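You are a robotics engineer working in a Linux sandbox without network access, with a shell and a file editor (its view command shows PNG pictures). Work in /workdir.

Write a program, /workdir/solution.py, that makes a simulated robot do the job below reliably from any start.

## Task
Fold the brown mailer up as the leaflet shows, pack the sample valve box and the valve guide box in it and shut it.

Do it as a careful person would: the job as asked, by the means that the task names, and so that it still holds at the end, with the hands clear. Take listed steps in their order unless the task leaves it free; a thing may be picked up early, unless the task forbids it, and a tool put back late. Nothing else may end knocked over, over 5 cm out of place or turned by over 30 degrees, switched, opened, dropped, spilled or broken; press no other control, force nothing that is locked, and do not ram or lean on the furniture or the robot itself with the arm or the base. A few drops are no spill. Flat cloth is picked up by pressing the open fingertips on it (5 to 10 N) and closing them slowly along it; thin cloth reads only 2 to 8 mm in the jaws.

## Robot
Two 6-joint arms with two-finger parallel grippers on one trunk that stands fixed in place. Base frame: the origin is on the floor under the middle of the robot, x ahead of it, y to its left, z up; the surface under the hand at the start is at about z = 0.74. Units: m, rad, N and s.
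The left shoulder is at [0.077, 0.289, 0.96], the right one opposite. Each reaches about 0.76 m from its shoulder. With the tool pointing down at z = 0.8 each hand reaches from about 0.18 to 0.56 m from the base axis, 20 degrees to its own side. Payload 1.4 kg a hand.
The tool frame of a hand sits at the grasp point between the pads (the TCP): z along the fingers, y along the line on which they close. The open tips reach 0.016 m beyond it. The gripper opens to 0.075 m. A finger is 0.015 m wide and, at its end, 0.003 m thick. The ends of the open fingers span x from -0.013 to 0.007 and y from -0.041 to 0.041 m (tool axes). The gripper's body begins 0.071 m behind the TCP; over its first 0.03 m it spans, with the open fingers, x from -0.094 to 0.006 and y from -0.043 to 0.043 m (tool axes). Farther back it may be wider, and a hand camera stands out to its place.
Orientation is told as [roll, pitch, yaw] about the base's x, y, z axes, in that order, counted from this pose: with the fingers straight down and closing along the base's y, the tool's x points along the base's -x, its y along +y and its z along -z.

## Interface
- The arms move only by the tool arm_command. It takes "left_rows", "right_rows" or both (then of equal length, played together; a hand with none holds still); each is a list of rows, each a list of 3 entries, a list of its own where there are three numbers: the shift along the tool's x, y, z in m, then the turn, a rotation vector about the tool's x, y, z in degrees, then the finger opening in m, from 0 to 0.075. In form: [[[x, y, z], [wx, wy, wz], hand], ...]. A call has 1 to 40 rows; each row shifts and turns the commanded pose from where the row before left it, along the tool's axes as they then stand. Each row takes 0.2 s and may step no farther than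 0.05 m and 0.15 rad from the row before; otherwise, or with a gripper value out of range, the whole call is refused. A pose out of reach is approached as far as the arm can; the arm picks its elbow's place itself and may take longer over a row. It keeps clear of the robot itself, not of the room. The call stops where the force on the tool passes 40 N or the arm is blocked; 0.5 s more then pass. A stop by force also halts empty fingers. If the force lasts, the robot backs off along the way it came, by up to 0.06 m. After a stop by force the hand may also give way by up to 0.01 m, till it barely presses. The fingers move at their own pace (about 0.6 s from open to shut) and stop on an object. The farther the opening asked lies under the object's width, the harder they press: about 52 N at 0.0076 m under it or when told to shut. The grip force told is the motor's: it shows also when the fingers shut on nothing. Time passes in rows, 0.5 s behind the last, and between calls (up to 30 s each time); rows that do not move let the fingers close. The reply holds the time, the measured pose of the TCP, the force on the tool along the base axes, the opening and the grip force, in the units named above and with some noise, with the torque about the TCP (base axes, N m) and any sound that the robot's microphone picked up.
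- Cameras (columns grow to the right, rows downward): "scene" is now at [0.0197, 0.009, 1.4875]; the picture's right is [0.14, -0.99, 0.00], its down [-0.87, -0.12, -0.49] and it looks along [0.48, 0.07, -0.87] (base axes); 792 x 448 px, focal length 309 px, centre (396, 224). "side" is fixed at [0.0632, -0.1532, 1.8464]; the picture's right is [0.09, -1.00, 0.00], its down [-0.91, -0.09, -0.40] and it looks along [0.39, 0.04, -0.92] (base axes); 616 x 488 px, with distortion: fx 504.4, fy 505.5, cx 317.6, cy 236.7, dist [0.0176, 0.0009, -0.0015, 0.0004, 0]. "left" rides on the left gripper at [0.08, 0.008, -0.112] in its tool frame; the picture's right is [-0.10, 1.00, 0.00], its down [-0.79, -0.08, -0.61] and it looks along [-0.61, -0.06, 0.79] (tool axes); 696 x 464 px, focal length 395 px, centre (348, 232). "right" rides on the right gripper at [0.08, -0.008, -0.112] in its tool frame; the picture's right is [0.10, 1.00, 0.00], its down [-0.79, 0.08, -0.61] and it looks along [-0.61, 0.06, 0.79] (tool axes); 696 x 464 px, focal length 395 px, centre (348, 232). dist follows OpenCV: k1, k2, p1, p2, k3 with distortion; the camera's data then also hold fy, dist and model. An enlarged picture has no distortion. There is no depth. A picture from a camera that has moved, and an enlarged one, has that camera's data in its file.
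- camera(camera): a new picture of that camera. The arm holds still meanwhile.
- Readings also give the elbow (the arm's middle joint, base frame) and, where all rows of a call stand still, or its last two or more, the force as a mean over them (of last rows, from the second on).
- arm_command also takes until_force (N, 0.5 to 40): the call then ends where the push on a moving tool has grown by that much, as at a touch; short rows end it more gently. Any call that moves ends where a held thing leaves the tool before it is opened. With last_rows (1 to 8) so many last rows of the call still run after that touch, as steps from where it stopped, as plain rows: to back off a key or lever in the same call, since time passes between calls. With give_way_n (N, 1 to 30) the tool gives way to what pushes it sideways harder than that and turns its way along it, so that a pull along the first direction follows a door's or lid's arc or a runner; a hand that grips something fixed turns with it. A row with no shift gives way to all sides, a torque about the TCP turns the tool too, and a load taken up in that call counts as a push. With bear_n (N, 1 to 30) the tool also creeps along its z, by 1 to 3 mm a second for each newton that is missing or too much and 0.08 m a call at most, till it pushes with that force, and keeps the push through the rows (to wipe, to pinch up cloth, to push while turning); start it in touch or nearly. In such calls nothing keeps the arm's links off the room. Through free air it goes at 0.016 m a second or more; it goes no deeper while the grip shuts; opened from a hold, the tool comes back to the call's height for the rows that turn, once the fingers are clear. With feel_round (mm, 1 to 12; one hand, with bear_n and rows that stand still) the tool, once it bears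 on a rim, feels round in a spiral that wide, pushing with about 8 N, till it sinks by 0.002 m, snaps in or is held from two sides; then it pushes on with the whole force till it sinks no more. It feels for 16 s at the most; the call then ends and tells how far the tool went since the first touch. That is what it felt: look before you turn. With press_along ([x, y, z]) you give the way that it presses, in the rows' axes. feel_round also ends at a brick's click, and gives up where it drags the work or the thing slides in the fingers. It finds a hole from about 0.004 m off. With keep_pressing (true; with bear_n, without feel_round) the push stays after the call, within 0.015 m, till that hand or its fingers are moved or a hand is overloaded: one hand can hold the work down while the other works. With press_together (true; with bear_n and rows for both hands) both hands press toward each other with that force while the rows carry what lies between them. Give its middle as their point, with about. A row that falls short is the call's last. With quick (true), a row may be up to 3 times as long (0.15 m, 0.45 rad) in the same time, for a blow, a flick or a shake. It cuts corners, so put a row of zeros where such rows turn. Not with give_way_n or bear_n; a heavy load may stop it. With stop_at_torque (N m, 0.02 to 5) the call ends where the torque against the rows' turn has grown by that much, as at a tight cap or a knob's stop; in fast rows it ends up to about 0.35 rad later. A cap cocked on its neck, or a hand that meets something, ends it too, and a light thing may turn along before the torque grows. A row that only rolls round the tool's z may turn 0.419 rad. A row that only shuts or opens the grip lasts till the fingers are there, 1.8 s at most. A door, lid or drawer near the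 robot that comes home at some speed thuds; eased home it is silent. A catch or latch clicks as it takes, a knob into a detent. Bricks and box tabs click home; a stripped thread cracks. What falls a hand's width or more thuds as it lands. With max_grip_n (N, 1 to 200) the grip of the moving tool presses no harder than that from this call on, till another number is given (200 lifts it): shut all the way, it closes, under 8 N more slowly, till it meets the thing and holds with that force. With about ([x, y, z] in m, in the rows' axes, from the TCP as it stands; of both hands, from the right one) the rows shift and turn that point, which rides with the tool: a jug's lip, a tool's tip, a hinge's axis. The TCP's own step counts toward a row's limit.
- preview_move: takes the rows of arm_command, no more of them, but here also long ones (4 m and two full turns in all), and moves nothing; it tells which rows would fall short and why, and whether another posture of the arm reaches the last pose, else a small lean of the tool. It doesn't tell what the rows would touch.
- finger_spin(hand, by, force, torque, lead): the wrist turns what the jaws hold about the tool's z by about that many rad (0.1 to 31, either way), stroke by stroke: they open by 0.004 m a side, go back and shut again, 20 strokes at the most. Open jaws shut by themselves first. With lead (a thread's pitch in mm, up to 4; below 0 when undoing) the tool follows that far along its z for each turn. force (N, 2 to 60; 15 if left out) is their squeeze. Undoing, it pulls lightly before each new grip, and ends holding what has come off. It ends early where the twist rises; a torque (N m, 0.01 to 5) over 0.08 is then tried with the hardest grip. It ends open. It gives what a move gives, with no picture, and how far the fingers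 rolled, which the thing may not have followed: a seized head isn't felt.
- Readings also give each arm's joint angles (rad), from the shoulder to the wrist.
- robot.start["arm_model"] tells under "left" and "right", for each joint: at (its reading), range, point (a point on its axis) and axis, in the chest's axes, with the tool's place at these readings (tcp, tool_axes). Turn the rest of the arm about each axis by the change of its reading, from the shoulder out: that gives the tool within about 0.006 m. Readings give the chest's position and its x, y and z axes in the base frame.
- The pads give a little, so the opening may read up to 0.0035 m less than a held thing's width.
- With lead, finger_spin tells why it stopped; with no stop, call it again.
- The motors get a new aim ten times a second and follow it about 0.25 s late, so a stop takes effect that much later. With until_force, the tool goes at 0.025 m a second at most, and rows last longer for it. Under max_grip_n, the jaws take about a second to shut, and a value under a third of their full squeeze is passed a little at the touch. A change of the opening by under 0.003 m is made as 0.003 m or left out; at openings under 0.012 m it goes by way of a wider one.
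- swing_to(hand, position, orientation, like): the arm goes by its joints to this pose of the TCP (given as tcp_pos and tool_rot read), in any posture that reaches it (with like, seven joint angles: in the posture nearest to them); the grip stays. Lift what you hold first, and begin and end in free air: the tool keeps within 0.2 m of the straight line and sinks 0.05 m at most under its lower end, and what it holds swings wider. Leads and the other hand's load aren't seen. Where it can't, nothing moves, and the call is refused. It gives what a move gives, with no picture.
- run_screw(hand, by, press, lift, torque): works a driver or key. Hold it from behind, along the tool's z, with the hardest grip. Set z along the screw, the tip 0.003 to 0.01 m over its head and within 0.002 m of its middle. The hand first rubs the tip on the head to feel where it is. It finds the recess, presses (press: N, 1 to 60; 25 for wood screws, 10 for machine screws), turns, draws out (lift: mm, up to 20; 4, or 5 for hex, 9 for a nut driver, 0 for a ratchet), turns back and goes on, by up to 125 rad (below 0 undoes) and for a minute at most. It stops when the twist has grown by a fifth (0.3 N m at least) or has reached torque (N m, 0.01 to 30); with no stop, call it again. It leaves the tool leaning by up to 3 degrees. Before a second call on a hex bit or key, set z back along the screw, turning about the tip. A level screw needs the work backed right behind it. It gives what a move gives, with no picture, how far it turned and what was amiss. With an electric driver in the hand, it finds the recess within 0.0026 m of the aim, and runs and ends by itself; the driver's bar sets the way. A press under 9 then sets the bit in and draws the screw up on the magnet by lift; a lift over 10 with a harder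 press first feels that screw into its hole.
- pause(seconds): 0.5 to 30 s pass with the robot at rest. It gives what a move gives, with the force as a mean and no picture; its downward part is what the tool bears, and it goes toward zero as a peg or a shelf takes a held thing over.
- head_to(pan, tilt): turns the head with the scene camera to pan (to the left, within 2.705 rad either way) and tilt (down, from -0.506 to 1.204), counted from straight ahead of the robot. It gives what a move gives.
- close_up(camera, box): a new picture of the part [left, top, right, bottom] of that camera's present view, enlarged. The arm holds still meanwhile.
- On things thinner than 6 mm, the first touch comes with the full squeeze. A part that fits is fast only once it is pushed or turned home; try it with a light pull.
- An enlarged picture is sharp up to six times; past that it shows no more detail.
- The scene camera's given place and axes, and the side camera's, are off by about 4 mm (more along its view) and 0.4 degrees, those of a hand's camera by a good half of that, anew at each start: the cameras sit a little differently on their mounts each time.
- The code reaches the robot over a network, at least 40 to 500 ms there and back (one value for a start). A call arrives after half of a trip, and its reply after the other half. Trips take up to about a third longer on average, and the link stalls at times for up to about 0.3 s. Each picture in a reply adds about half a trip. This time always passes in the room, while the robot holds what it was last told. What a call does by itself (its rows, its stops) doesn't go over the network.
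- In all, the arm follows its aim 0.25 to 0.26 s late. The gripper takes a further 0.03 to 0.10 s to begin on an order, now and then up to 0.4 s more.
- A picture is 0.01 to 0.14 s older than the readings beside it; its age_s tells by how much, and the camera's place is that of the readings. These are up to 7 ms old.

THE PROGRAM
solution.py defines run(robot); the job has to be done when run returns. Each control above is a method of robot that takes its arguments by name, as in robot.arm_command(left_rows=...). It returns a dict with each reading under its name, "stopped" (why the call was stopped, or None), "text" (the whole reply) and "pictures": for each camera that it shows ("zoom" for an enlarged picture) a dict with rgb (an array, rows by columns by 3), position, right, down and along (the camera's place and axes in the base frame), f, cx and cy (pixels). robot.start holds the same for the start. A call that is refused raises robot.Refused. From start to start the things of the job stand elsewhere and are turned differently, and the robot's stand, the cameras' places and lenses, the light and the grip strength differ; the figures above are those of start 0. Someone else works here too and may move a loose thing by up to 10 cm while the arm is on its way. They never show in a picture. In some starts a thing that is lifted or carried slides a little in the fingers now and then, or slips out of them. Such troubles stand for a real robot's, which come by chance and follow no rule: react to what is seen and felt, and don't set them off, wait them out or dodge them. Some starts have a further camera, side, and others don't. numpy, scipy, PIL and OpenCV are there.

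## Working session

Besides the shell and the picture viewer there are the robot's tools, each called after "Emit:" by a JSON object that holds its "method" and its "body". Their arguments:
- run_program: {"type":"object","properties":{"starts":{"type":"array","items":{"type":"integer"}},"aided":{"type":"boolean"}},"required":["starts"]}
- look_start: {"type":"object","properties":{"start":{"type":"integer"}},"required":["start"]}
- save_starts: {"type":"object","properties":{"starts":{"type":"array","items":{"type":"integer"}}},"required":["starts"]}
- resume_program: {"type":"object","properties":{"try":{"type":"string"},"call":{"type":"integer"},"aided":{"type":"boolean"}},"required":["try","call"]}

Start 0 reads:
t: 0.0
left_tcp_pos: [0.3194, 0.0941, 0.9532]
left_tool_rot: [-0.021, -0.004, -0.005]
left_wrist_force: [0.2, -0.2, 0.7]
left_torque: [-0.02, 0.0, 0.0]
left_grip_width: 0.075
left_finger_force: 0.0
left_joint angles: [0.59, 0.354, 0.0, 1.513, 1.26, 1.557, 0.585]
left_elbow: [0.1532, 0.2379, 1.2079]
right_tcp_pos: [0.3103, -0.1267, 0.9944]
right_tool_rot: [0.026, -0.017, 0.004]
right_wrist_force: [-0.4, 0.2, 0.9]
right_torque: [0.03, 0.05, 0.01]
right_grip_width: 0.075
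right_finger_force: 0.0
right_joint angles: [0.527, 0.243, 0.0, 1.492, 1.379, 1.559, 0.522]
right_elbow: [0.1319, -0.2579, 1.216]
chest position: [0.0001, 0.0, 0.96]
chest axes: [[1.0, -0.0004, 0.0], [0.0004, 1.0, 0.0], [0.0, 0.0, 1.0]]
head pan, tilt: [0.136, 1.061]
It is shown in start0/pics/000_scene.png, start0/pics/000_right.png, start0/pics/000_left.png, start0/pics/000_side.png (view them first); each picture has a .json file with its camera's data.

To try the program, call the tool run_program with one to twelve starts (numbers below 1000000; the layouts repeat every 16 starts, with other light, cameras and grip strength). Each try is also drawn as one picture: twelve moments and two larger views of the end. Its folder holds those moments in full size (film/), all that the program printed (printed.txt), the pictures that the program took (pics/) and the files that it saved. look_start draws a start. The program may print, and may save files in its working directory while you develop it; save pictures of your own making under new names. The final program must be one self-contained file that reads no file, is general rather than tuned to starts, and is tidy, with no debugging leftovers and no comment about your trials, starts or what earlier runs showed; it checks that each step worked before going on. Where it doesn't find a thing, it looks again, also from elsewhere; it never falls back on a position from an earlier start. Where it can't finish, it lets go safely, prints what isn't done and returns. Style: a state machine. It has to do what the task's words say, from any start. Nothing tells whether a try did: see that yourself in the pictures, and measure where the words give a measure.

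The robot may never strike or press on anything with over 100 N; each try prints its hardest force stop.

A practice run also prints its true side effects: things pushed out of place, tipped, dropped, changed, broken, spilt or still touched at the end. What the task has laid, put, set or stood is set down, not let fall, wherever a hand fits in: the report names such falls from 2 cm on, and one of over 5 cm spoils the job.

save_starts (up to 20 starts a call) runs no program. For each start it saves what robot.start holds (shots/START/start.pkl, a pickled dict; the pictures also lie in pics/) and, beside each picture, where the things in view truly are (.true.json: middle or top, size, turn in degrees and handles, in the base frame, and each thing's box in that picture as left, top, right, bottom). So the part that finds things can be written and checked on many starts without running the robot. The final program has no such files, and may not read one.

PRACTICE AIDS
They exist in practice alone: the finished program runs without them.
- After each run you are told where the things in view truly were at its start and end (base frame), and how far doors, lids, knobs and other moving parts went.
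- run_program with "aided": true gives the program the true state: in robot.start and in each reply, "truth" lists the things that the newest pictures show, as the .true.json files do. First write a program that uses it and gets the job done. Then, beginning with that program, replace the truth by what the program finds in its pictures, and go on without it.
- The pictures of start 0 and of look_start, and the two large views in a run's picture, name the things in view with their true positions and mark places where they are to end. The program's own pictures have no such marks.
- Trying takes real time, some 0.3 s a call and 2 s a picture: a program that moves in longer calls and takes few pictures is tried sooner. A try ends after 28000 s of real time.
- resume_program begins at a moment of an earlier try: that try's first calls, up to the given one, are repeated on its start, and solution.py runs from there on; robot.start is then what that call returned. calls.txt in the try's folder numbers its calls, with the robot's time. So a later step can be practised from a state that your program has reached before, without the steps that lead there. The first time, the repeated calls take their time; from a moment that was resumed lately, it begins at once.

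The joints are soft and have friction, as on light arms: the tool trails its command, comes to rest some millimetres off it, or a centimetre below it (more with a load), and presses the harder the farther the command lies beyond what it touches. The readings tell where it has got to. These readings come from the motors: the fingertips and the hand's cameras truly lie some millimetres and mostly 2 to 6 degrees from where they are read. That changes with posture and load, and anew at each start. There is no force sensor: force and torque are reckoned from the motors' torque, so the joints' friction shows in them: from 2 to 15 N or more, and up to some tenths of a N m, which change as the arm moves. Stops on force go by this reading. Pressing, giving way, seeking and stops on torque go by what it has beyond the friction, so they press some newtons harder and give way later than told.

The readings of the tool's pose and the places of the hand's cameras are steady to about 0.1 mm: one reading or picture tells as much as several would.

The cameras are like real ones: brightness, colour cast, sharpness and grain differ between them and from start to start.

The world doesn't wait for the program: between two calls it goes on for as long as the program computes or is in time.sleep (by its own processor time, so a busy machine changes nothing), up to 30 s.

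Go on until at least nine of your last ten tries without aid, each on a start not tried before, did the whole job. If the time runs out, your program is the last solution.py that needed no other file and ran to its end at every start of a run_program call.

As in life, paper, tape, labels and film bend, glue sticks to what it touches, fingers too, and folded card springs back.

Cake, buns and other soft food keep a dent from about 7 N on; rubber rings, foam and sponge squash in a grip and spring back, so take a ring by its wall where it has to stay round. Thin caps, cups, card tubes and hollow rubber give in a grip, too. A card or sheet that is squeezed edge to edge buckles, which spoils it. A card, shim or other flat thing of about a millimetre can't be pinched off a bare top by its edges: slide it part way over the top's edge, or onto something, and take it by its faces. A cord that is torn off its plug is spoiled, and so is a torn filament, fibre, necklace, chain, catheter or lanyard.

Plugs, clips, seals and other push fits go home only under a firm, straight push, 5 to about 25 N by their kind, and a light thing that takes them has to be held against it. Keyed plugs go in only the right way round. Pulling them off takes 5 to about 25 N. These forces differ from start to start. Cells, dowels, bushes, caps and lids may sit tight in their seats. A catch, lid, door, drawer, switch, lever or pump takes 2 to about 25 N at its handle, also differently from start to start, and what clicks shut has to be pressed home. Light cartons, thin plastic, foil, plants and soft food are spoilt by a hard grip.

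```bash
cd /workdir; ls -laR . | head -60; nproc; free -g; python3 -V; pip list 2>/dev/null
```

```text
.:
total 16
drwxr-xr-x  4 agent agent 4096 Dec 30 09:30 .
drwxr-xr-x 22 root  root  4096 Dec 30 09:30 ..
drwxr-xr-x  2 agent agent 4096 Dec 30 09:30 pics
drwxr-xr-x  3 agent agent 4096 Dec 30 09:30 start0

./pics:
total 8
drwxr-xr-x 2 agent agent 4096 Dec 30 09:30 .
drwxr-xr-x 4 agent agent 4096 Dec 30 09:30 ..

./start0:
total 12
drwxr-xr-x 3 agent agent 4096 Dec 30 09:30 .
drwxr-xr-x 4 agent agent 4096 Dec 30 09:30 ..
drwxr-xr-x 2 agent agent 4096 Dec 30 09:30 pics

./start0/pics:
total 1796
drwxr-xr-x 2 agent agent   4096 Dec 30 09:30 .
drwxr-xr-x 3 agent agent   4096 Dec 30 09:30 ..
-rw-r--r-- 1 agent agent    198 Jan  1  1970 000_left.json
-rw-r--r-- 1 agent agent 439863 Jan  1  1970 000_left.png
-rw-r--r-- 1 agent agent    195 Jan  1  1970 000_right.json
-rw-r--r-- 1 agent agent 394207 Jan  1  1970 000_right.png
-rw-r--r-- 1 agent agent    197 Jan  1  1970 000_scene.json
-rw-r--r-- 1 agent agent 563340 Jan  1  1970 000_scene.png
-rw-r--r-- 1 agent agent    277 Jan  1  1970 000_side.json
-rw-r--r-- 1 agent agent 407634 Jan  1  1970 000_side.png
2
               total        used        free      shared  buff/cache   available
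Mem:               3           0           3           0           0           3
Swap:              0           0           0
Python 3.13.15
```

View /workdir/start0/pics/000_scene.png

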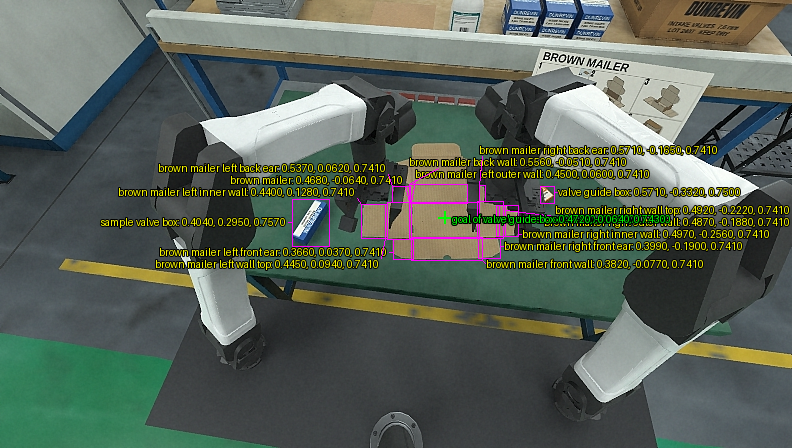

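View /workdir/start0/pics/000_side.png

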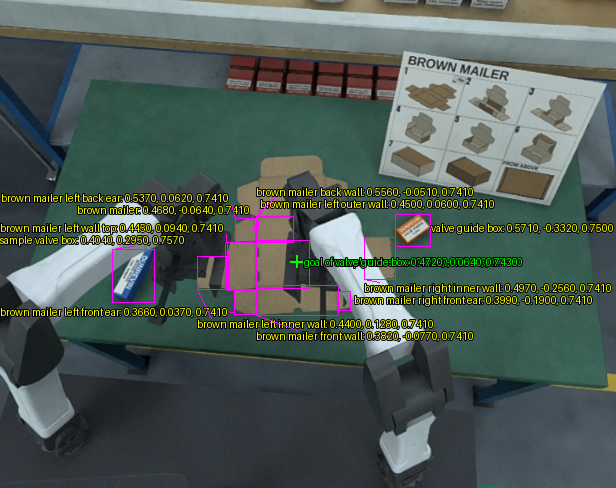

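View /workdir/start0/pics/000_left.png

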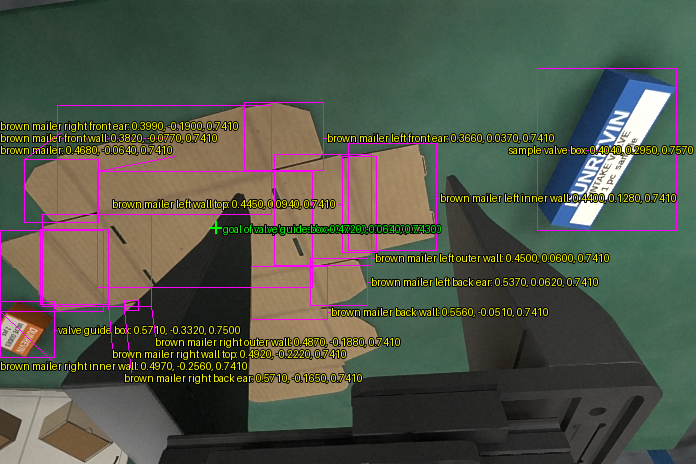

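View /workdir/start0/pics/000_right.png

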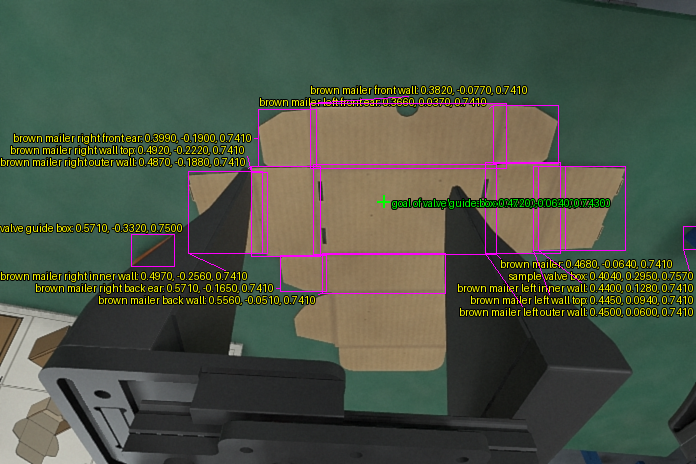

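Emit:
{"method": "save_starts", "body": {"starts": [0,1,2,3,4,5,6,7,8,9,10,11,12,13,14,15]}}

```text
shots/0: start.pkl, pics/000_scene.true.json, pics/000_right.true.json, pics/000_left.true.json, pics/000_side.true.json
shots/1: start.pkl, pics/000_scene.true.json, pics/000_right.true.json, pics/000_left.true.json, pics/000_side.true.json
shots/2: start.pkl, pics/000_scene.true.json, pics/000_right.true.json, pics/000_left.true.json, pics/000_side.true.json
shots/3: start.pkl, pics/000_scene.true.json, pics/000_right.true.json, pics/000_left.true.json, pics/000_side.true.json
shots/4: start.pkl, pics/000_scene.true.json, pics/000_right.true.json, pics/000_left.true.json, pics/000_side.true.json
shots/5: start.pkl, pics/000_scene.true.json, pics/000_right.true.json, pics/000_left.true.json, pics/000_side.true.json
shots/6: start.pkl, pics/000_scene.true.json, pics/000_right.true.json, pics/000_left.true.json, pics/000_side.true.json
shots/7: start.pkl, pics/000_scene.true.json, pics/000_right.true.json, pics/000_left.true.json, pics/000_side.true.json
shots/8: start.pkl, pics/000_scene.true.json, pics/000_right.true.json, pics/000_left.true.json, pics/000_side.true.json
shots/9: start.pkl, pics/000_scene.true.json, pics/000_right.true.json, pics/000_left.true.json, pics/000_side.true.json
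shots/10: start.pkl, pics/000_scene.true.json, pics/000_right.true.json, pics/000_left.true.json, pics/000_side.true.json
shots/11: start.pkl, pics/000_scene.true.json, pics/000_right.true.json, pics/000_left.true.json, pics/000_side.true.json
shots/12: start.pkl, pics/000_scene.true.json, pics/000_right.true.json, pics/000_left.true.json, pics/000_side.true.json
shots/13: start.pkl, pics/000_scene.true.json, pics/000_right.true.json, pics/000_left.true.json, pics/000_side.true.json
shots/14: start.pkl, pics/000_scene.true.json, pics/000_right.true.json, pics/000_left.true.json, pics/000_side.true.json
shots/15: start.pkl, pics/000_scene.true.json, pics/000_right.true.json, pics/000_left.true.json, pics/000_side.true.json
```

```bash
cd /workdir; cat start0/pics/*.json; python3 -c "
import numpy, scipy, PIL, cv2; print(numpy.__version__, scipy.__version__, PIL.__version__, cv2.__version__)"; python3 -c "import matplotlib" ; python3 -c "import mujoco"; which gcc g++ cc
```

```text
{"position": [0.2397, 0.1038, 1.0661], "right": [0.1035, 0.9945, -0.0204], "down": [0.7842, -0.069, 0.6167], "along": [0.6118, -0.0799, -0.787], "f": 394.9, "cx": 348.0, "cy": 232.0, "age_s": 0.024}{"position": [0.228, -0.1377, 1.1053], "right": [-0.102, 0.9945, 0.0231], "down": [0.7756, 0.065, 0.6279], "along": [0.6229, 0.082, -0.7779], "f": 394.9, "cx": 348.0, "cy": 232.0, "age_s": 0.047}{"position": [0.0197, 0.009, 1.4875], "right": [0.1358, -0.9907, 0.0], "down": [-0.8652, -0.1186, -0.4872], "along": [0.4827, 0.0662, -0.8733], "f": 309.4, "cx": 396.0, "cy": 224.0, "age_s": 0.025}{"position": [0.0632, -0.1532, 1.8464], "right": [0.0926, -0.9957, 0.0], "down": [-0.9145, -0.0851, -0.3956], "along": [0.3939, 0.0366, -0.9184], "f": 504.4, "cx": 317.6, "cy": 236.7, "fy": 505.5, "dist": [0.0176,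 0.0009, -0.0015, 0.0004, 0], "model": "radial", "age_s": 0.042}2.3.5 1.16.1 12.3.0 4.12.0Traceback (most recent call last):
  File "<string>", line 1, in <module>
    import matplotlib
ModuleNotFoundError: No module named 'matplotlib'
which: no gcc in (/usr/local/sbin:/usr/local/bin:/usr/sbin:/usr/bin:/sbin:/bin)
which: no g++ in (/usr/local/sbin:/usr/local/bin:/usr/sbin:/usr/bin:/sbin:/bin)
which: no cc in (/usr/local/sbin:/usr/local/bin:/usr/sbin:/usr/bin:/sbin:/bin)
```

```bash
cd /workdir; cat shots/0/pics/000_scene.true.json; echo; python3 -c "
import pickle
s=pickle.load(open('shots/0/start.pkl','rb'))
for k,v in s.items():
    if k=='pictures': print(k,{a:list(b.keys()) for a,b in v.items()})
    else: print(k,repr(v))
"; ls shots/*/pics | head -40
```

```text
{"time_s": 0.0, "things": [{"name": "brown mailer", "centre": [0.468, -0.064, 0.741], "size": [0.186, 0.113, 0.003], "yaw": -82.0, "tilt": 0, "foot_top_z": [0.74, 0.743], "box": [409, 202, 479, 238]}, {"name": "sample valve box", "centre": [0.404, 0.295, 0.757], "size": [0.125, 0.036, 0.034], "yaw": 165.0, "tilt": 0, "foot_top_z": [0.74, 0.774], "box": [292, 199, 329, 246]}, {"name": "brown mailer inside", "top": [0.472, -0.064, 0.743], "size": [0.142, 0.086], "yaw": -82.0}, {"name": "valve guide box", "centre": [0.571, -0.332, 0.75], "size": [0.07, 0.042, 0.02], "yaw": -49.0, "tilt": 0, "foot_top_z": [0.74, 0.76], "box": [540, 186, 554, 203]}, {"name": "brown mailer left front ear", "centre": [0.366, 0.037, 0.741], "handles": [[0.367, 0.057, 0.741]], "moves": "turns", "axis": [0.99, 0.15, 0.0], "pivot": [0.367, 0.012, 0.741], "now": -0.0, "shut_open": [90.0, 0.0], "box": [393, 239, 413, 259]}, {"name": "brown mailer left inner wall", "centre": [0.44, 0.128, 0.741], "handles": [[0.437, 0.151, 0.741]], "moves":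 "turns", "axis": [0.99, 0.15, 0.0], "pivot": [0.444, 0.097, 0.741], "now": 0.0, "shut_open": [90.0, 0.0], "box": [361, 204, 385, 238]}, {"name": "brown mailer left wall top", "centre": [0.445, 0.094, 0.741], "moves": "turns", "axis": [0.99, 0.15, 0.0], "pivot": [0.445, 0.091, 0.741], "now": 0.0, "shut_open": [90.0, 0.0], "box": [385, 204, 387, 238]}, {"name": "brown mailer left outer wall", "centre": [0.45, 0.06, 0.741], "moves": "turns", "axis": [0.99, 0.15, 0.0], "pivot": [0.455, 0.028, 0.741], "now": -0.0, "shut_open": [90.0, 0.0], "box": [387, 202, 411, 239]}, {"name": "brown mailer front wall", "centre": [0.382, -0.077, 0.741], "moves": "turns", "axis": [-0.15, 0.99, 0.0], "pivot": [0.412, -0.072, 0.741], "now": 0.0, "shut_open": [90.0, 0.0], "box": [411, 237, 482, 260]}, {"name": "brown mailer right front ear", "centre": [0.399, -0.19, 0.741], "handles": [[0.406, -0.209, 0.741]], "moves": "turns", "axis": [-0.99, -0.15, 0.0], "pivot": [0.394, -0.166, 0.741], "now": -0.0, "shut_open": [90.0, 0.0], "box": [478, 238, 500, 258]}, {"name": "brown mailer left back ear", "centre": [0.537, 0.062, 0.741], "handles": [[0.531, 0.081, 0.741]], "moves": "turns", "axis": [0.99, 0.15, 0.0], "pivot": [0.543, 0.038, 0.741], "now": 0.0, "shut_open": [90.0, 0.0], "box": [392, 186, 410, 202]}, {"name": "brown mailer right outer wall", "centre": [0.487, -0.188, 0.741], "moves": "turns", "axis": [-0.99, -0.15, 0.0], "pivot": [0.482, -0.156, 0.741], "now": -0.0, "shut_open": [90.0, 0.0], "box": [477, 201, 503, 238]}, {"name": "brown mailer right wall top", "centre": [0.492, -0.222, 0.741], "moves": "turns", "axis": [-0.99, -0.15, 0.0], "pivot": [0.491, -0.219, 0.741], "now": 0.0, "shut_open": [90.0, 0.0], "box": [496, 205, 505, 236]}, {"name": "brown mailer right inner wall", "centre":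 [0.497, -0.256, 0.741], "handles": [[0.5, -0.279, 0.741]], "moves": "turns", "axis": [-0.99, -0.15, 0.0], "pivot": [0.492, -0.225, 0.741], "now": 0.0, "shut_open": [90.0, 0.0], "box": [499, 205, 518, 236]}, {"name": "brown mailer back wall", "centre": [0.556, -0.051, 0.741], "moves": "turns", "axis": [0.15, -0.99, 0.0], "pivot": [0.524, -0.056, 0.741], "now": -0.0, "shut_open": [90.0, 0.0], "box": [409, 184, 467, 203]}, {"name": "brown mailer right back ear", "centre": [0.571, -0.165, 0.741], "handles": [[0.57, -0.185, 0.741]], "moves": "turns", "axis": [-0.99, -0.15, 0.0], "pivot": [0.569, -0.14, 0.741], "now": 0.0, "shut_open": [90.0, 0.0], "box": [479, 185, 485, 201]}]}
stopped None
text 't: 0.0\nleft_tcp_pos: [0.3194, 0.0941, 0.9532]\nleft_tool_rot: [-0.021, -0.004, -0.005]\nleft_wrist_force: [0.2, -0.2, 0.7]\nleft_torque: [-0.02, 0.0, 0.0]\nleft_grip_width: 0.075\nleft_finger_force: 0.0\nleft_joint angles: [0.59, 0.354, 0.0, 1.513, 1.26, 1.557, 0.585]\nleft_elbow: [0.1532, 0.2379, 1.2079]\nright_tcp_pos: [0.3103, -0.1267, 0.9944]\nright_tool_rot: [0.026, -0.017, 0.004]\nright_wrist_force: [-0.4, 0.2, 0.9]\nright_torque: [0.03, 0.05, 0.01]\nright_grip_width: 0.075\nright_finger_force: 0.0\nright_joint angles: [0.527, 0.243, 0.0, 1.492, 1.379, 1.559, 0.522]\nright_elbow: [0.1319, -0.2579, 1.216]\nchest position: [0.0001, 0.0, 0.96]\nchest axes: [[1.0, -0.0004, 0.0], [0.0004, 1.0, 0.0], [0.0, 0.0, 1.0]]\nhead pan, tilt: [0.136, 1.061]'
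t 0.0
left_tcp_pos [0.3194, 0.0941, 0.9532]
left_tool_rot [-0.021, -0.004, -0.005]
left_wrist_force [0.2, -0.2, 0.7]
left_torque [-0.02, 0.0, 0.0]
left_grip_width 0.075
left_finger_force 0.0
left_joint angles [0.59, 0.354, 0.0, 1.513, 1.26, 1.557, 0.585]
left_elbow [0.1532, 0.2379, 1.2079]
right_tcp_pos [0.3103, -0.1267, 0.9944]
right_tool_rot [0.026, -0.017, 0.004]
right_wrist_force [-0.4, 0.2, 0.9]
right_torque [0.03, 0.05, 0.01]
right_grip_width 0.075
right_finger_force 0.0
right_joint angles [0.527, 0.243, 0.0, 1.492, 1.379, 1.559, 0.522]
right_elbow [0.1319, -0.2579, 1.216]
chest position [0.0001, 0.0, 0.96]
chest axes [[1.0, -0.0004, 0.0], [0.0004, 1.0, 0.0], [0.0, 0.0, 1.0]]
head pan, tilt [0.136, 1.061]
pictures {'scene': ['position', 'right', 'down', 'along', 'f', 'cx', 'cy', 'age_s', 'rgb'], 'right': ['position', 'right', 'down', 'along', 'f', 'cx', 'cy', 'age_s', 'rgb'], 'left': ['position', 'right', 'down', 'along', 'f', 'cx', 'cy', 'age_s', 'rgb'], 'side': ['position', 'right', 'down', 'along', 'f', 'cx', 'cy', 'fy', 'dist', 'model', 'age_s', 'rgb']}
arm_model {'left': {'at': [0.58957, 0.3543, 0.0, 1.51268, 1.26013, 1.55614, 0.58434], 'range': [[-2.58309, 3.01942], [-1.53589, 2.05949], [0.0, 0.0], [0.03491, 3.05433], [-1.53589, 1.53589], [0.03491, 3.10669], [-2.05949, 2.05949]], 'point': [[0.06, 0.3, -0.0409], [0.0766, 0.2889, 0.0], [0.0766, 0.2889, 0.0], [0.1527, 0.2379, 0.2476], [0.362, 0.0979, 0.2335], [0.3958, 0.0754, 0.1601], [0.3631, 0.0966, 0.1242]], 'axis': [[0.0, 0.0, -1.0], [0.556, 0.8312, 0.0], [0.0, 0.0, 0.0], [0.556, 0.8312, 0.0], [0.556, 0.8312, 0.0], [0.8311, -0.556, 0.0145], [-0.0039, 0.0202, 0.9998]], 'slides': [False, False, False, False, False, False, False], 'tcp': [0.3196, 0.0942, -0.0069], 'tool_axes': [[-1.0, 0.0053, -0.004], [0.0054,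 0.9998, -0.0202], [0.0039, -0.0202, -0.9998]]}, 'right': {'at': [0.52709, 0.24278, 0.0, 1.49208, 1.37829, 1.55771, 0.5222], 'range': [[-2.58309, 3.01942], [-1.53589, 2.05949], [0.0, 0.0], [0.03491, 3.05433], [-1.53589, 1.53589], [0.03491, 3.10669], [-2.05949, 2.05949]], 'point': [[0.06, -0.3, -0.0409], [0.0773, -0.2899, 0.0], [0.0773, -0.2899, 0.0], [0.1321, -0.258, 0.2563], [0.3495, -0.1315, 0.2754], [0.3855, -0.1106, 0.2026], [0.352, -0.1296, 0.1662]], 'axis': [[0.0, 0.0, 1.0], [-0.503, 0.8643, 0.0], [0.0, 0.0, 0.0], [-0.503, 0.8643, 0.0], [-0.503, 0.8643, 0.0], [-0.864, -0.5028, -0.0284], [0.018, 0.0256, -0.9995]], 'slides': [False, False, False, False, False, False, False], 'tcp': [0.3104, -0.1264, 0.0344], 'tool_axes': [[-0.9998, -0.0047, -0.0181], [-0.0052, 0.9997, 0.0255], [0.018, 0.0256, -0.9995]]}}
shots/0/pics:
000_left.json
000_left.png
000_left.true.json
000_right.json
000_right.png
000_right.true.json
000_scene.json
000_scene.png
000_scene.true.json
000_side.json
000_side.png
000_side.true.json

shots/1/pics:
000_left.json
000_left.png
000_left.true.json
000_right.json
000_right.png
000_right.true.json
000_scene.json
000_scene.png
000_scene.true.json
000_side.json
000_side.png
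000_side.true.json

shots/10/pics:
000_left.json
000_left.png
000_left.true.json
000_right.json
000_right.png
000_right.true.json
000_scene.json
000_scene.png
000_scene.true.json
000_side.json
000_side.png
```

```bash
cd /workdir; python3 -c "
import json,glob,pickle
for s in range(16):
    T={}
    for f in glob.glob(f'shots/{s}/pics/*.true.json'):
        for t in json.load(open(f))['things']: T[t['name']]=t
    st=pickle.load(open(f'shots/{s}/start.pkl','rb'))
    print('==',s,list(st['pictures']), st['left_tcp_pos'], st['right_tcp_pos'], st['head pan, tilt'], st['chest position'])
    for n,t in T.items():
        if n in('brown mailer',) or not n.startswith('brown mailer'):
            print('   ',n,t.get('centre'),t.get('size'),t.get('yaw'))
    if s==0:
        for n,t in T.items(): print(n,{k:v for k,v in t.items() if k not in('name','box')})
"
python3 -c "
from PIL import Image
ims=[Image.open(f'/workdir/shots/{s}/pics/000_scene.png') for s in range(16)]
print([i.size for i in ims])
W=Image.new('RGB',(792*2,448*4))
for k in range(2):
  for i in range(8):
    W.paste(ims[k*8+i],((i%2)*792,(i//2)*448))
  W.save(f'/tmp/m{k}.png')
"
```

```text
== 0 ['scene', 'right', 'left', 'side'] [0.3194, 0.0941, 0.9532] [0.3103, -0.1267, 0.9944] [0.136, 1.061] [0.0001, 0.0, 0.96]
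    brown mailer [0.468, -0.064, 0.741] [0.186, 0.113, 0.003] -82.0
    sample valve box [0.404, 0.295, 0.757] [0.125, 0.036, 0.034] 165.0
    valve guide box [0.571, -0.332, 0.75] [0.07, 0.042, 0.02] -49.0
brown mailer {'centre': [0.468, -0.064, 0.741], 'size': [0.186, 0.113, 0.003], 'yaw': -82.0, 'tilt': 0, 'foot_top_z': [0.74, 0.743]}
sample valve box {'centre': [0.404, 0.295, 0.757], 'size': [0.125, 0.036, 0.034], 'yaw': 165.0, 'tilt': 0, 'foot_top_z': [0.74, 0.774]}
brown mailer inside {'top': [0.472, -0.064, 0.743], 'size': [0.142, 0.086], 'yaw': -82.0}
valve guide box {'centre': [0.571, -0.332, 0.75], 'size': [0.07, 0.042, 0.02], 'yaw': -49.0, 'tilt': 0, 'foot_top_z': [0.74, 0.76]}
brown mailer left front ear {'centre': [0.366, 0.037, 0.741], 'handles': [[0.367, 0.057, 0.741]], 'moves': 'turns', 'axis': [0.99, 0.15, 0.0], 'pivot': [0.367, 0.012, 0.741], 'now': -0.0, 'shut_open': [90.0, 0.0]}
brown mailer left inner wall {'centre': [0.44, 0.128, 0.741], 'handles': [[0.437, 0.151, 0.741]], 'moves': 'turns', 'axis': [0.99, 0.15, 0.0], 'pivot': [0.444, 0.097, 0.741], 'now': 0.0, 'shut_open': [90.0, 0.0]}
brown mailer left wall top {'centre': [0.445, 0.094, 0.741], 'moves': 'turns', 'axis': [0.99, 0.15, 0.0], 'pivot': [0.445, 0.091, 0.741], 'now': 0.0, 'shut_open': [90.0, 0.0]}
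brown mailer left outer wall {'centre': [0.45, 0.06, 0.741], 'moves': 'turns', 'axis': [0.99, 0.15, 0.0], 'pivot': [0.455, 0.028, 0.741], 'now': -0.0, 'shut_open': [90.0, 0.0]}
brown mailer front wall {'centre': [0.382, -0.077, 0.741], 'moves': 'turns', 'axis': [-0.15, 0.99, 0.0], 'pivot': [0.412, -0.072, 0.741], 'now': 0.0, 'shut_open': [90.0, 0.0]}
brown mailer right front ear {'centre': [0.399, -0.19, 0.741], 'handles': [[0.406, -0.209, 0.741]], 'moves': 'turns', 'axis': [-0.99, -0.15, 0.0], 'pivot': [0.394, -0.166, 0.741], 'now': -0.0, 'shut_open': [90.0, 0.0]}
brown mailer left back ear {'centre': [0.537, 0.062, 0.741], 'handles': [[0.531, 0.081, 0.741]], 'moves': 'turns', 'axis': [0.99, 0.15, 0.0], 'pivot': [0.543, 0.038, 0.741], 'now': 0.0, 'shut_open': [90.0, 0.0]}
brown mailer right outer wall {'centre': [0.487, -0.188, 0.741], 'moves': 'turns', 'axis': [-0.99, -0.15, 0.0], 'pivot': [0.482, -0.156, 0.741], 'now': -0.0, 'shut_open': [90.0, 0.0]}
brown mailer right wall top {'centre': [0.492, -0.222, 0.741], 'moves': 'turns', 'axis': [-0.99, -0.15, 0.0], 'pivot': [0.491, -0.219, 0.741], 'now': 0.0, 'shut_open': [90.0, 0.0]}
brown mailer right inner wall {'centre': [0.497, -0.256, 0.741], 'handles': [[0.5, -0.279, 0.741]], 'moves': 'turns', 'axis': [-0.99, -0.15, 0.0], 'pivot': [0.492, -0.225, 0.741], 'now': 0.0, 'shut_open': [90.0, 0.0]}
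brown mailer back wall {'centre': [0.556, -0.051, 0.741], 'moves': 'turns', 'axis': [0.15, -0.99, 0.0], 'pivot': [0.524, -0.056, 0.741], 'now': -0.0, 'shut_open': [90.0, 0.0]}
brown mailer right back ear {'centre': [0.571, -0.165, 0.741], 'handles': [[0.57, -0.185, 0.741]], 'moves': 'turns', 'axis': [-0.99, -0.15, 0.0], 'pivot': [0.569, -0.14, 0.741], 'now': 0.0, 'shut_open': [90.0, 0.0]}
== 1 ['scene', 'right', 'left', 'side'] [0.2964, 0.1523, 0.9878] [0.2583, -0.0849, 1.0083] [0.3, 1.059] [0.0, -0.0, 0.9599]
    brown mailer [0.476, 0.066, 0.741] [0.186, 0.113, 0.003] -39.0
    sample valve box [0.257, 0.328, 0.757] [0.125, 0.036, 0.034] 30.0
    valve guide box [0.419, -0.259, 0.75] [0.07, 0.042, 0.02] 136.0
== 2 ['scene', 'right', 'left', 'side'] [0.2871, 0.1762, 0.9982] [0.2639, -0.0759, 0.9951] [0.038, 1.098] [-0.0001, -0.0001, 0.9601]
    brown mailer [0.381, 0.063, 0.741] [0.186, 0.113, 0.003] -63.0
    sample valve box [0.395, 0.394, 0.757] [0.125, 0.036, 0.034] 124.0
    valve guide box [0.493, -0.234, 0.75] [0.07, 0.042, 0.02] 101.0
== 3 ['scene', 'right', 'left', 'side'] [0.2372, 0.4924, 1.0007] [0.2838, -0.4309, 0.9493] [0.393, 0.993] [0.0001, 0.0, 0.9599]
    brown mailer [0.282, 0.046, 0.741] [0.186, 0.113, 0.003] -86.0
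    sample valve box [0.536, 0.305, 0.757] [0.125, 0.036, 0.034] 127.0
    valve guide box [0.46, -0.167, 0.75] [0.07, 0.042, 0.02] -13.0
    leaflet [0.682, -0.322, 0.873] [0.42, 0.193, 0.265] -100.0
== 4 ['scene', 'right', 'left', 'side'] [0.2889, 0.4239, 1.0116] [0.2325, -0.496, 1.0242] [-0.518, 1.014] [0.0, -0.0, 0.9602]
    brown mailer [0.426, -0.085, 0.741] [0.186, 0.113, 0.003] -56.0
    sample valve box [0.669, 0.147, 0.757] [0.125, 0.036, 0.034] 160.0
    valve guide box [0.477, -0.324, 0.75] [0.07, 0.042, 0.02] -16.0
== 5 ['scene', 'right', 'left', 'side'] [0.3701, 0.4608, 0.9517] [0.2726, -0.5797, 0.9545] [-0.592, 1.037] [0.0001, -0.0001, 0.9601]
    brown mailer [0.41, -0.05, 0.741] [0.186, 0.113, 0.003] -72.0
    sample valve box [0.256, 0.089, 0.757] [0.125, 0.036, 0.034] 73.0
    valve guide box [0.455, -0.38, 0.75] [0.07, 0.042, 0.02] 31.0
== 6 ['scene', 'right', 'left', 'side'] [0.2896, 0.5669, 0.9534] [0.2868, -0.4293, 0.9509] [0.166, 0.852] [-0.0001, -0.0, 0.9599]
    brown mailer [0.441, 0.103, 0.741] [0.186, 0.113, 0.003] -87.0
    sample valve box [0.578, 0.282, 0.757] [0.125, 0.036, 0.034] -176.0
    valve guide box [0.533, -0.206, 0.75] [0.07, 0.042, 0.02] 33.0
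== 7 ['scene', 'right', 'left', 'side'] [0.3048, 0.2541, 1.0269] [0.2724, -0.0005, 0.9531] [0.131, 1.075] [0.0, 0.0001, 0.9599]
    brown mailer [0.39, 0.144, 0.741] [0.186, 0.113, 0.003] -69.0
    sample valve box [0.395, 0.434, 0.757] [0.125, 0.036, 0.034] -119.0
    valve guide box [0.361, -0.266, 0.75] [0.07, 0.042, 0.02] 99.0
== 8 ['scene', 'right', 'left', 'side'] [0.3498, 0.3296, 0.9532] [0.2749, -0.0005, 0.9534] [0.321, 1.072] [-0.0, 0.0, 0.9599]
    brown mailer [0.345, 0.128, 0.741] [0.186, 0.113, 0.003] 149.0
    sample valve box [0.356, 0.435, 0.757] [0.125, 0.036, 0.034] -161.0
    valve guide box [0.296, -0.176, 0.75] [0.07, 0.042, 0.02] -48.0
== 9 ['scene', 'right', 'left', 'side'] [0.3598, 0.1682, 0.9525] [0.3261, -0.0774, 0.9522] [0.012, 1.19] [0.0, -0.0001, 0.96]
    brown mailer [0.433, 0.045, 0.741] [0.186, 0.113, 0.003] -58.0
    sample valve box [0.431, 0.348, 0.757] [0.125, 0.036, 0.034] 109.0
    valve guide box [0.335, -0.307, 0.75] [0.07, 0.042, 0.02] 174.0
== 10 ['scene', 'right', 'left', 'side'] [0.3156, 0.3474, 0.9501] [0.1585, -0.5373, 0.9853] [-0.234, 1.035] [-0.0, -0.0002, 0.9599]
    brown mailer [0.293, -0.166, 0.741] [0.186, 0.113, 0.003] -81.0
    sample valve box [0.432, 0.115, 0.757] [0.125, 0.036, 0.034] 147.0
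    valve guide box [0.346, -0.527, 0.75] [0.07, 0.042, 0.02] 93.0
== 11 ['scene', 'right', 'left', 'side'] [0.3216, 0.531, 0.9538] [0.3108, -0.1203, 0.9866] [-0.187, 0.941] [-0.0, -0.0001, 0.9599]
    brown mailer [0.387, 0.043, 0.741] [0.186, 0.113, 0.003] -86.0
    sample valve box [0.586, 0.235, 0.757] [0.125, 0.036, 0.034] 29.0
    valve guide box [0.466, -0.313, 0.75] [0.07, 0.042, 0.02] 67.0
== 12 ['scene', 'right', 'left', 'side'] [0.3027, 0.5533, 0.9543] [0.3286, -0.0739, 0.9528] [-0.278, 1.201] [-0.0001, 0.0001, 0.9601]
    brown mailer [0.342, 0.071, 0.741] [0.186, 0.113, 0.003] -81.0
    sample valve box [0.601, 0.302, 0.757] [0.125, 0.036, 0.034] 163.0
    valve guide box [0.408, -0.299, 0.75] [0.07, 0.042, 0.02] -175.0
== 13 ['scene', 'right', 'left', 'side'] [0.2617, 0.0837, 1.0007] [0.2898, -0.1669, 1.0234] [0.07, 1.131] [0.0, -0.0, 0.9598]
    brown mailer [0.356, -0.043, 0.741] [0.186, 0.113, 0.003] -91.0
    sample valve box [0.353, 0.221, 0.757] [0.125, 0.036, 0.034] -167.0
    valve guide box [0.416, -0.375, 0.75] [0.07, 0.042, 0.02] 103.0
== 14 ['scene', 'right', 'left', 'side'] [0.2635, 0.0698, 1.0083] [0.2452, -0.4842, 1.0042] [-0.099, 1.124] [0.0001, 0.0, 0.96]
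    brown mailer [0.502, -0.074, 0.741] [0.186, 0.113, 0.003] 41.0
    sample valve box [0.352, 0.293, 0.757] [0.125, 0.036, 0.034] -154.0
    valve guide box [0.436, -0.313, 0.75] [0.07, 0.042, 0.02] -121.0
== 15 ['scene', 'right', 'left', 'side'] [0.3235, 0.0926, 0.9531] [0.2956, -0.5569, 0.9552] [0.0, 1.063] [0.0, -0.0, 0.96]
    brown mailer [0.402, -0.087, 0.741] [0.186, 0.113, 0.003] -9.0
    sample valve box [0.408, 0.255, 0.757] [0.125, 0.036, 0.034] -16.0
    valve guide box [0.482, -0.282, 0.75] [0.07, 0.042, 0.02] -44.0
[(792, 448), (792, 448), (792, 448), (792, 448), (792, 448), (792, 448), (792, 448), (792, 448), (792, 448), (792, 448), (792, 448), (792, 448), (792, 448), (792, 448), (792, 448), (792, 448)]
```

View /tmp/m0.png

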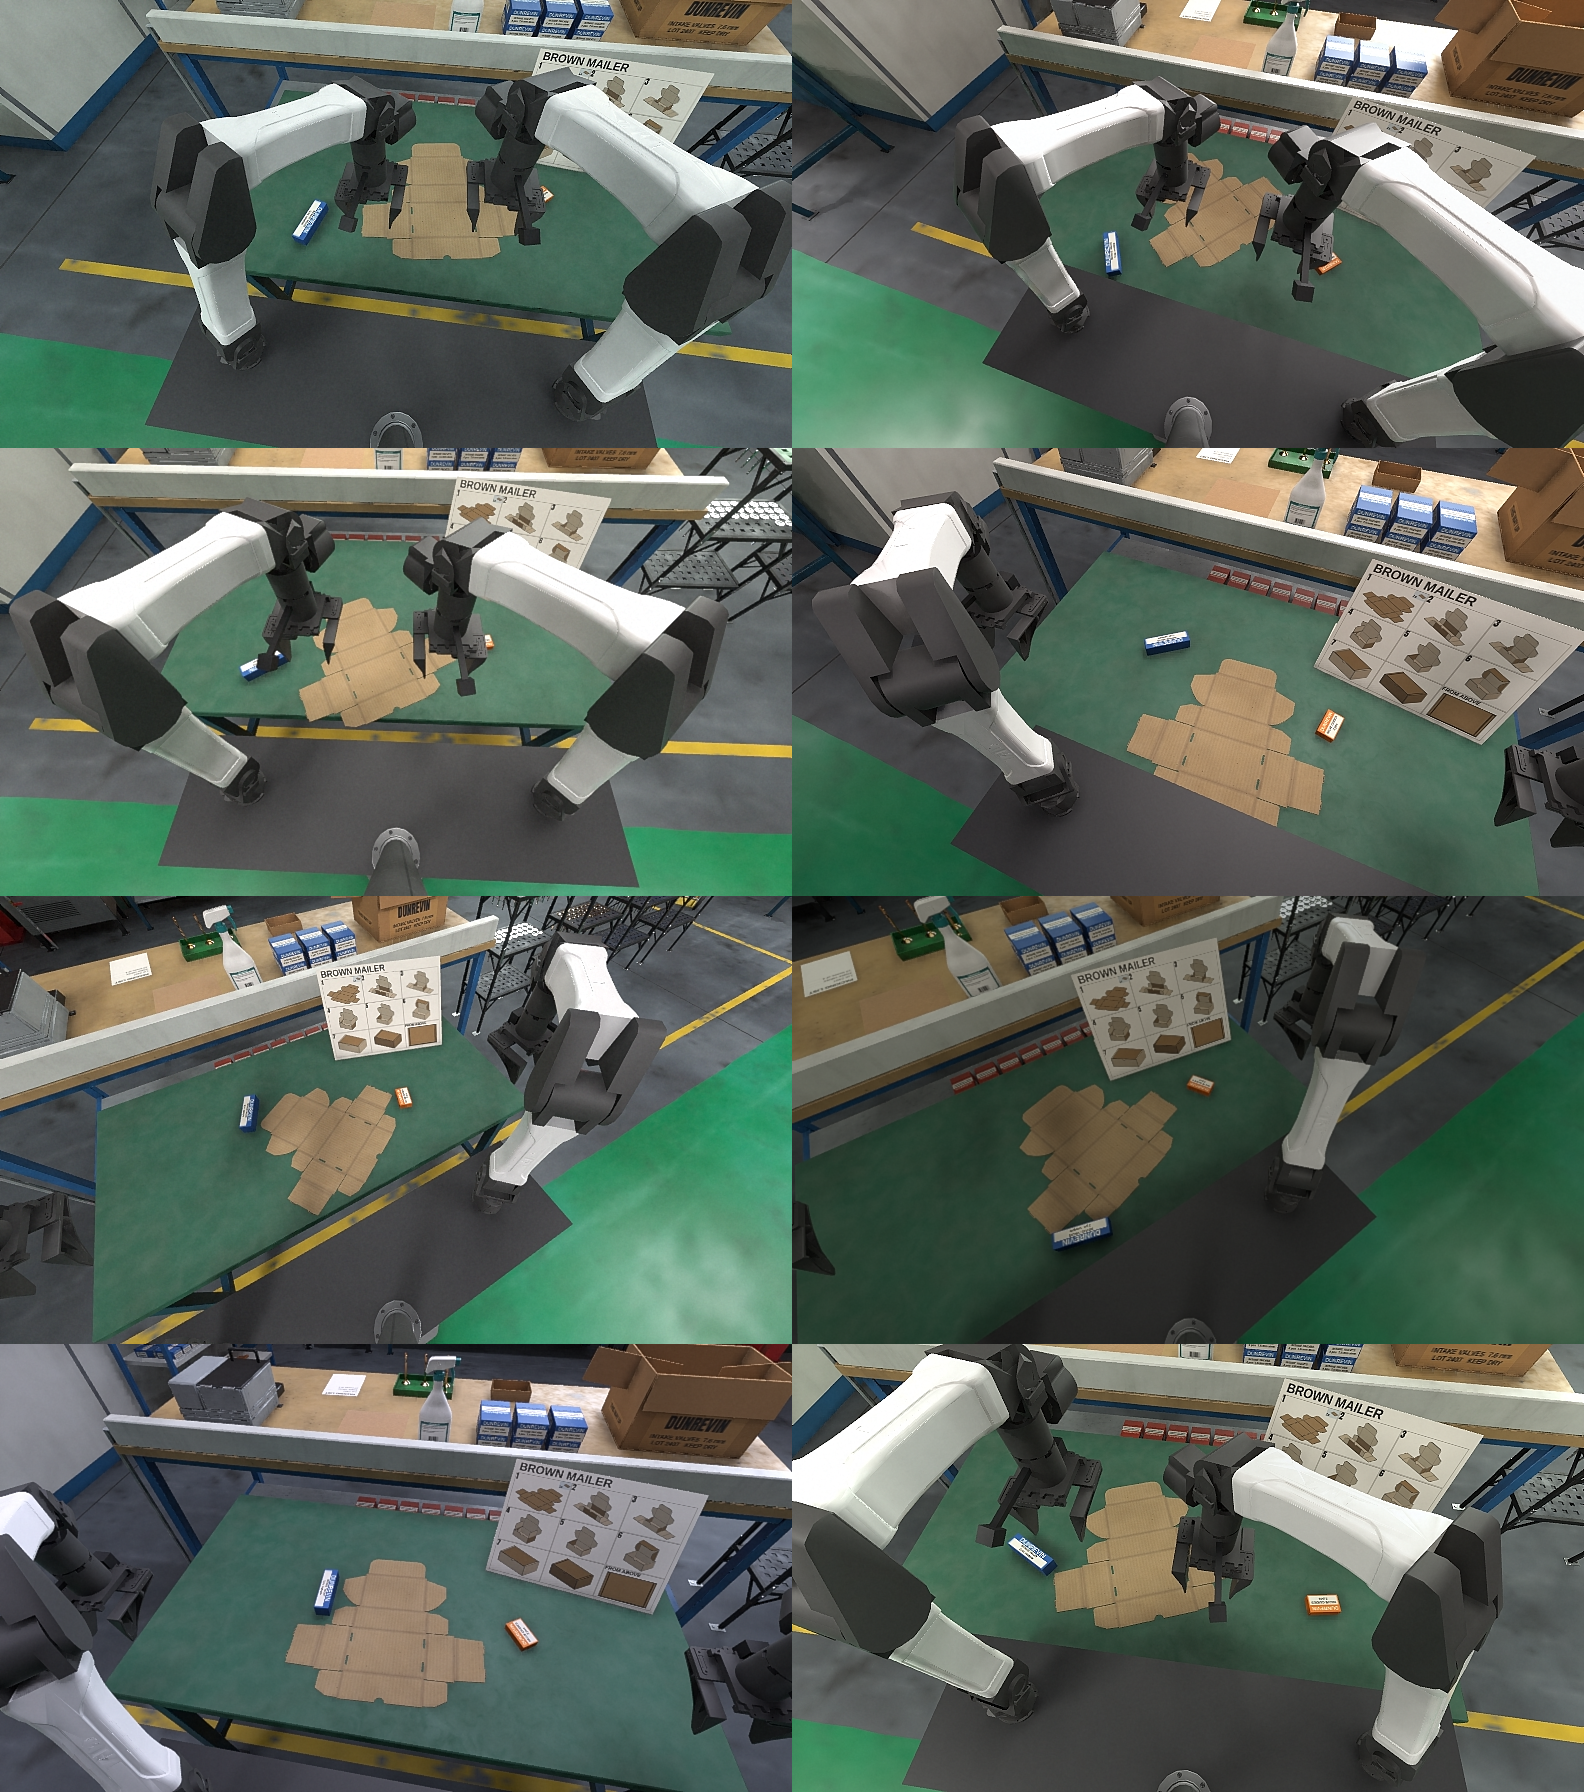

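View /tmp/m1.png

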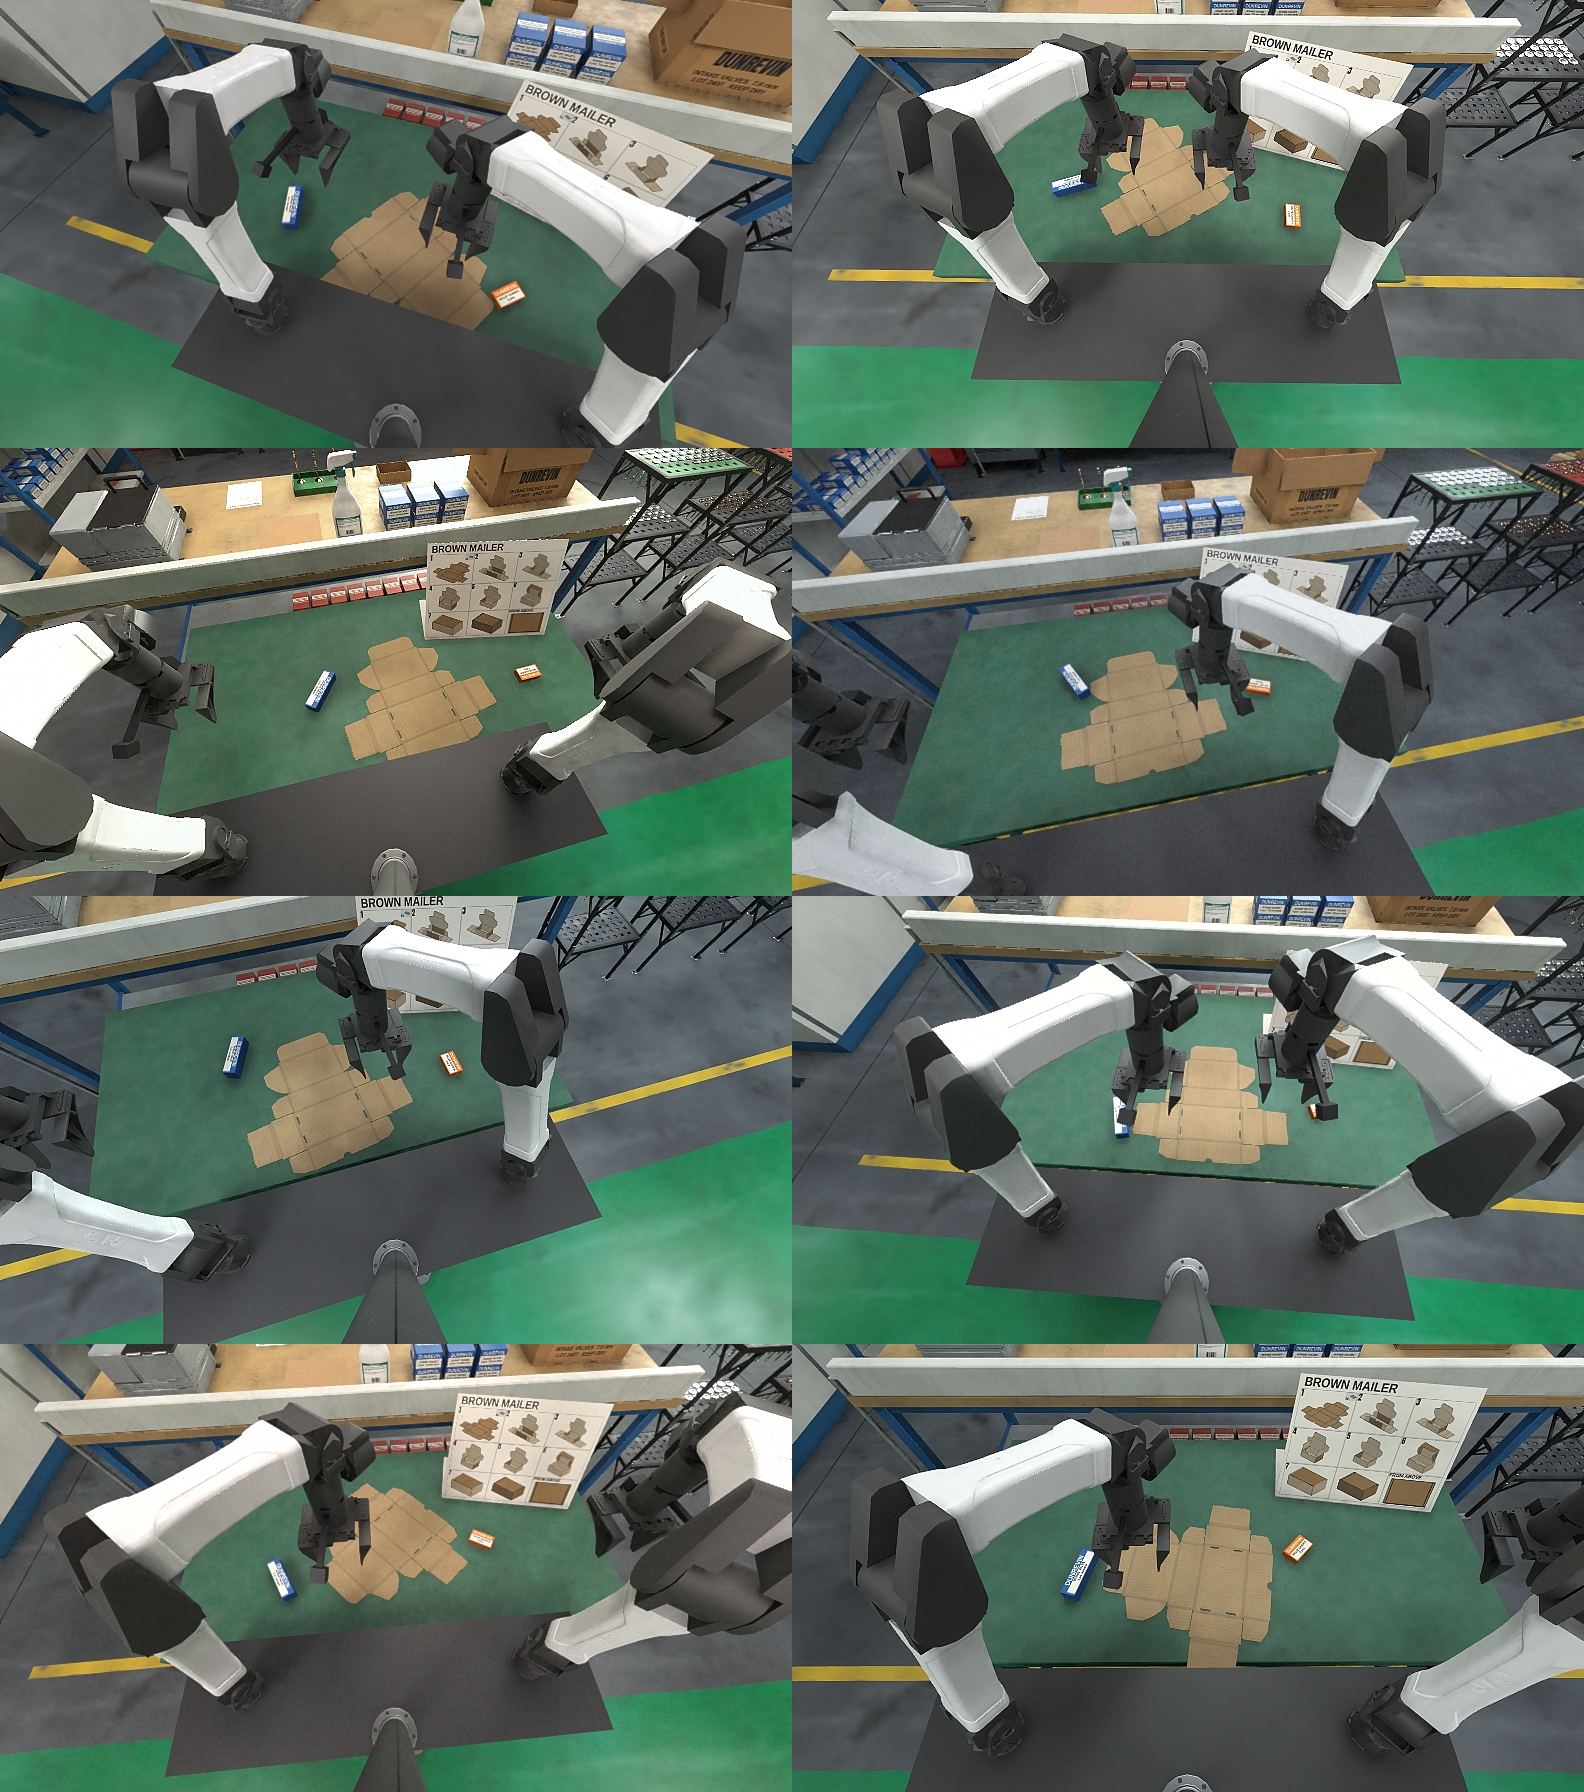

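```bash
cd /workdir; cat > solution.py <<'E'
import numpy as np
from PIL import Image
def run(robot):
    print([m for m in dir(robot) if not m.startswith('_')])
    r=robot.camera(camera='scene')
    print(r['text'])
    for name,box in [('leaf',[480,110,720,280]),('l1',[490,125,610,200]),('l2',[590,130,715,205]),('l3',[485,170,605,245]),('l4',[570,185,700,275]),('blank',[275,205,495,375]),('b1',[275,280,400,370]),('b2',[370,280,495,370]),('b3',[330,208,460,300])]:
        r=robot.close_up(camera='scene',box=box)
        print(name,r['text'],{k:v for k,v in r['pictures']['zoom'].items() if k!='rgb'},r['pictures']['zoom']['rgb'].shape)
    r=robot.camera(camera='side')
    print(r.keys())
    print(r.get('truth'))
    r=robot.arm_command(left_rows=[[[0,0,-0.01],[0,0,0],0.0]]*3)
    print(r['text'], r.keys(), r['pictures'].keys())
    r=robot.preview_move(left_rows=[[[-0.5,0,0],[0,0,0],0.0]])
    print(r)
E
```

```text
(no output)
```

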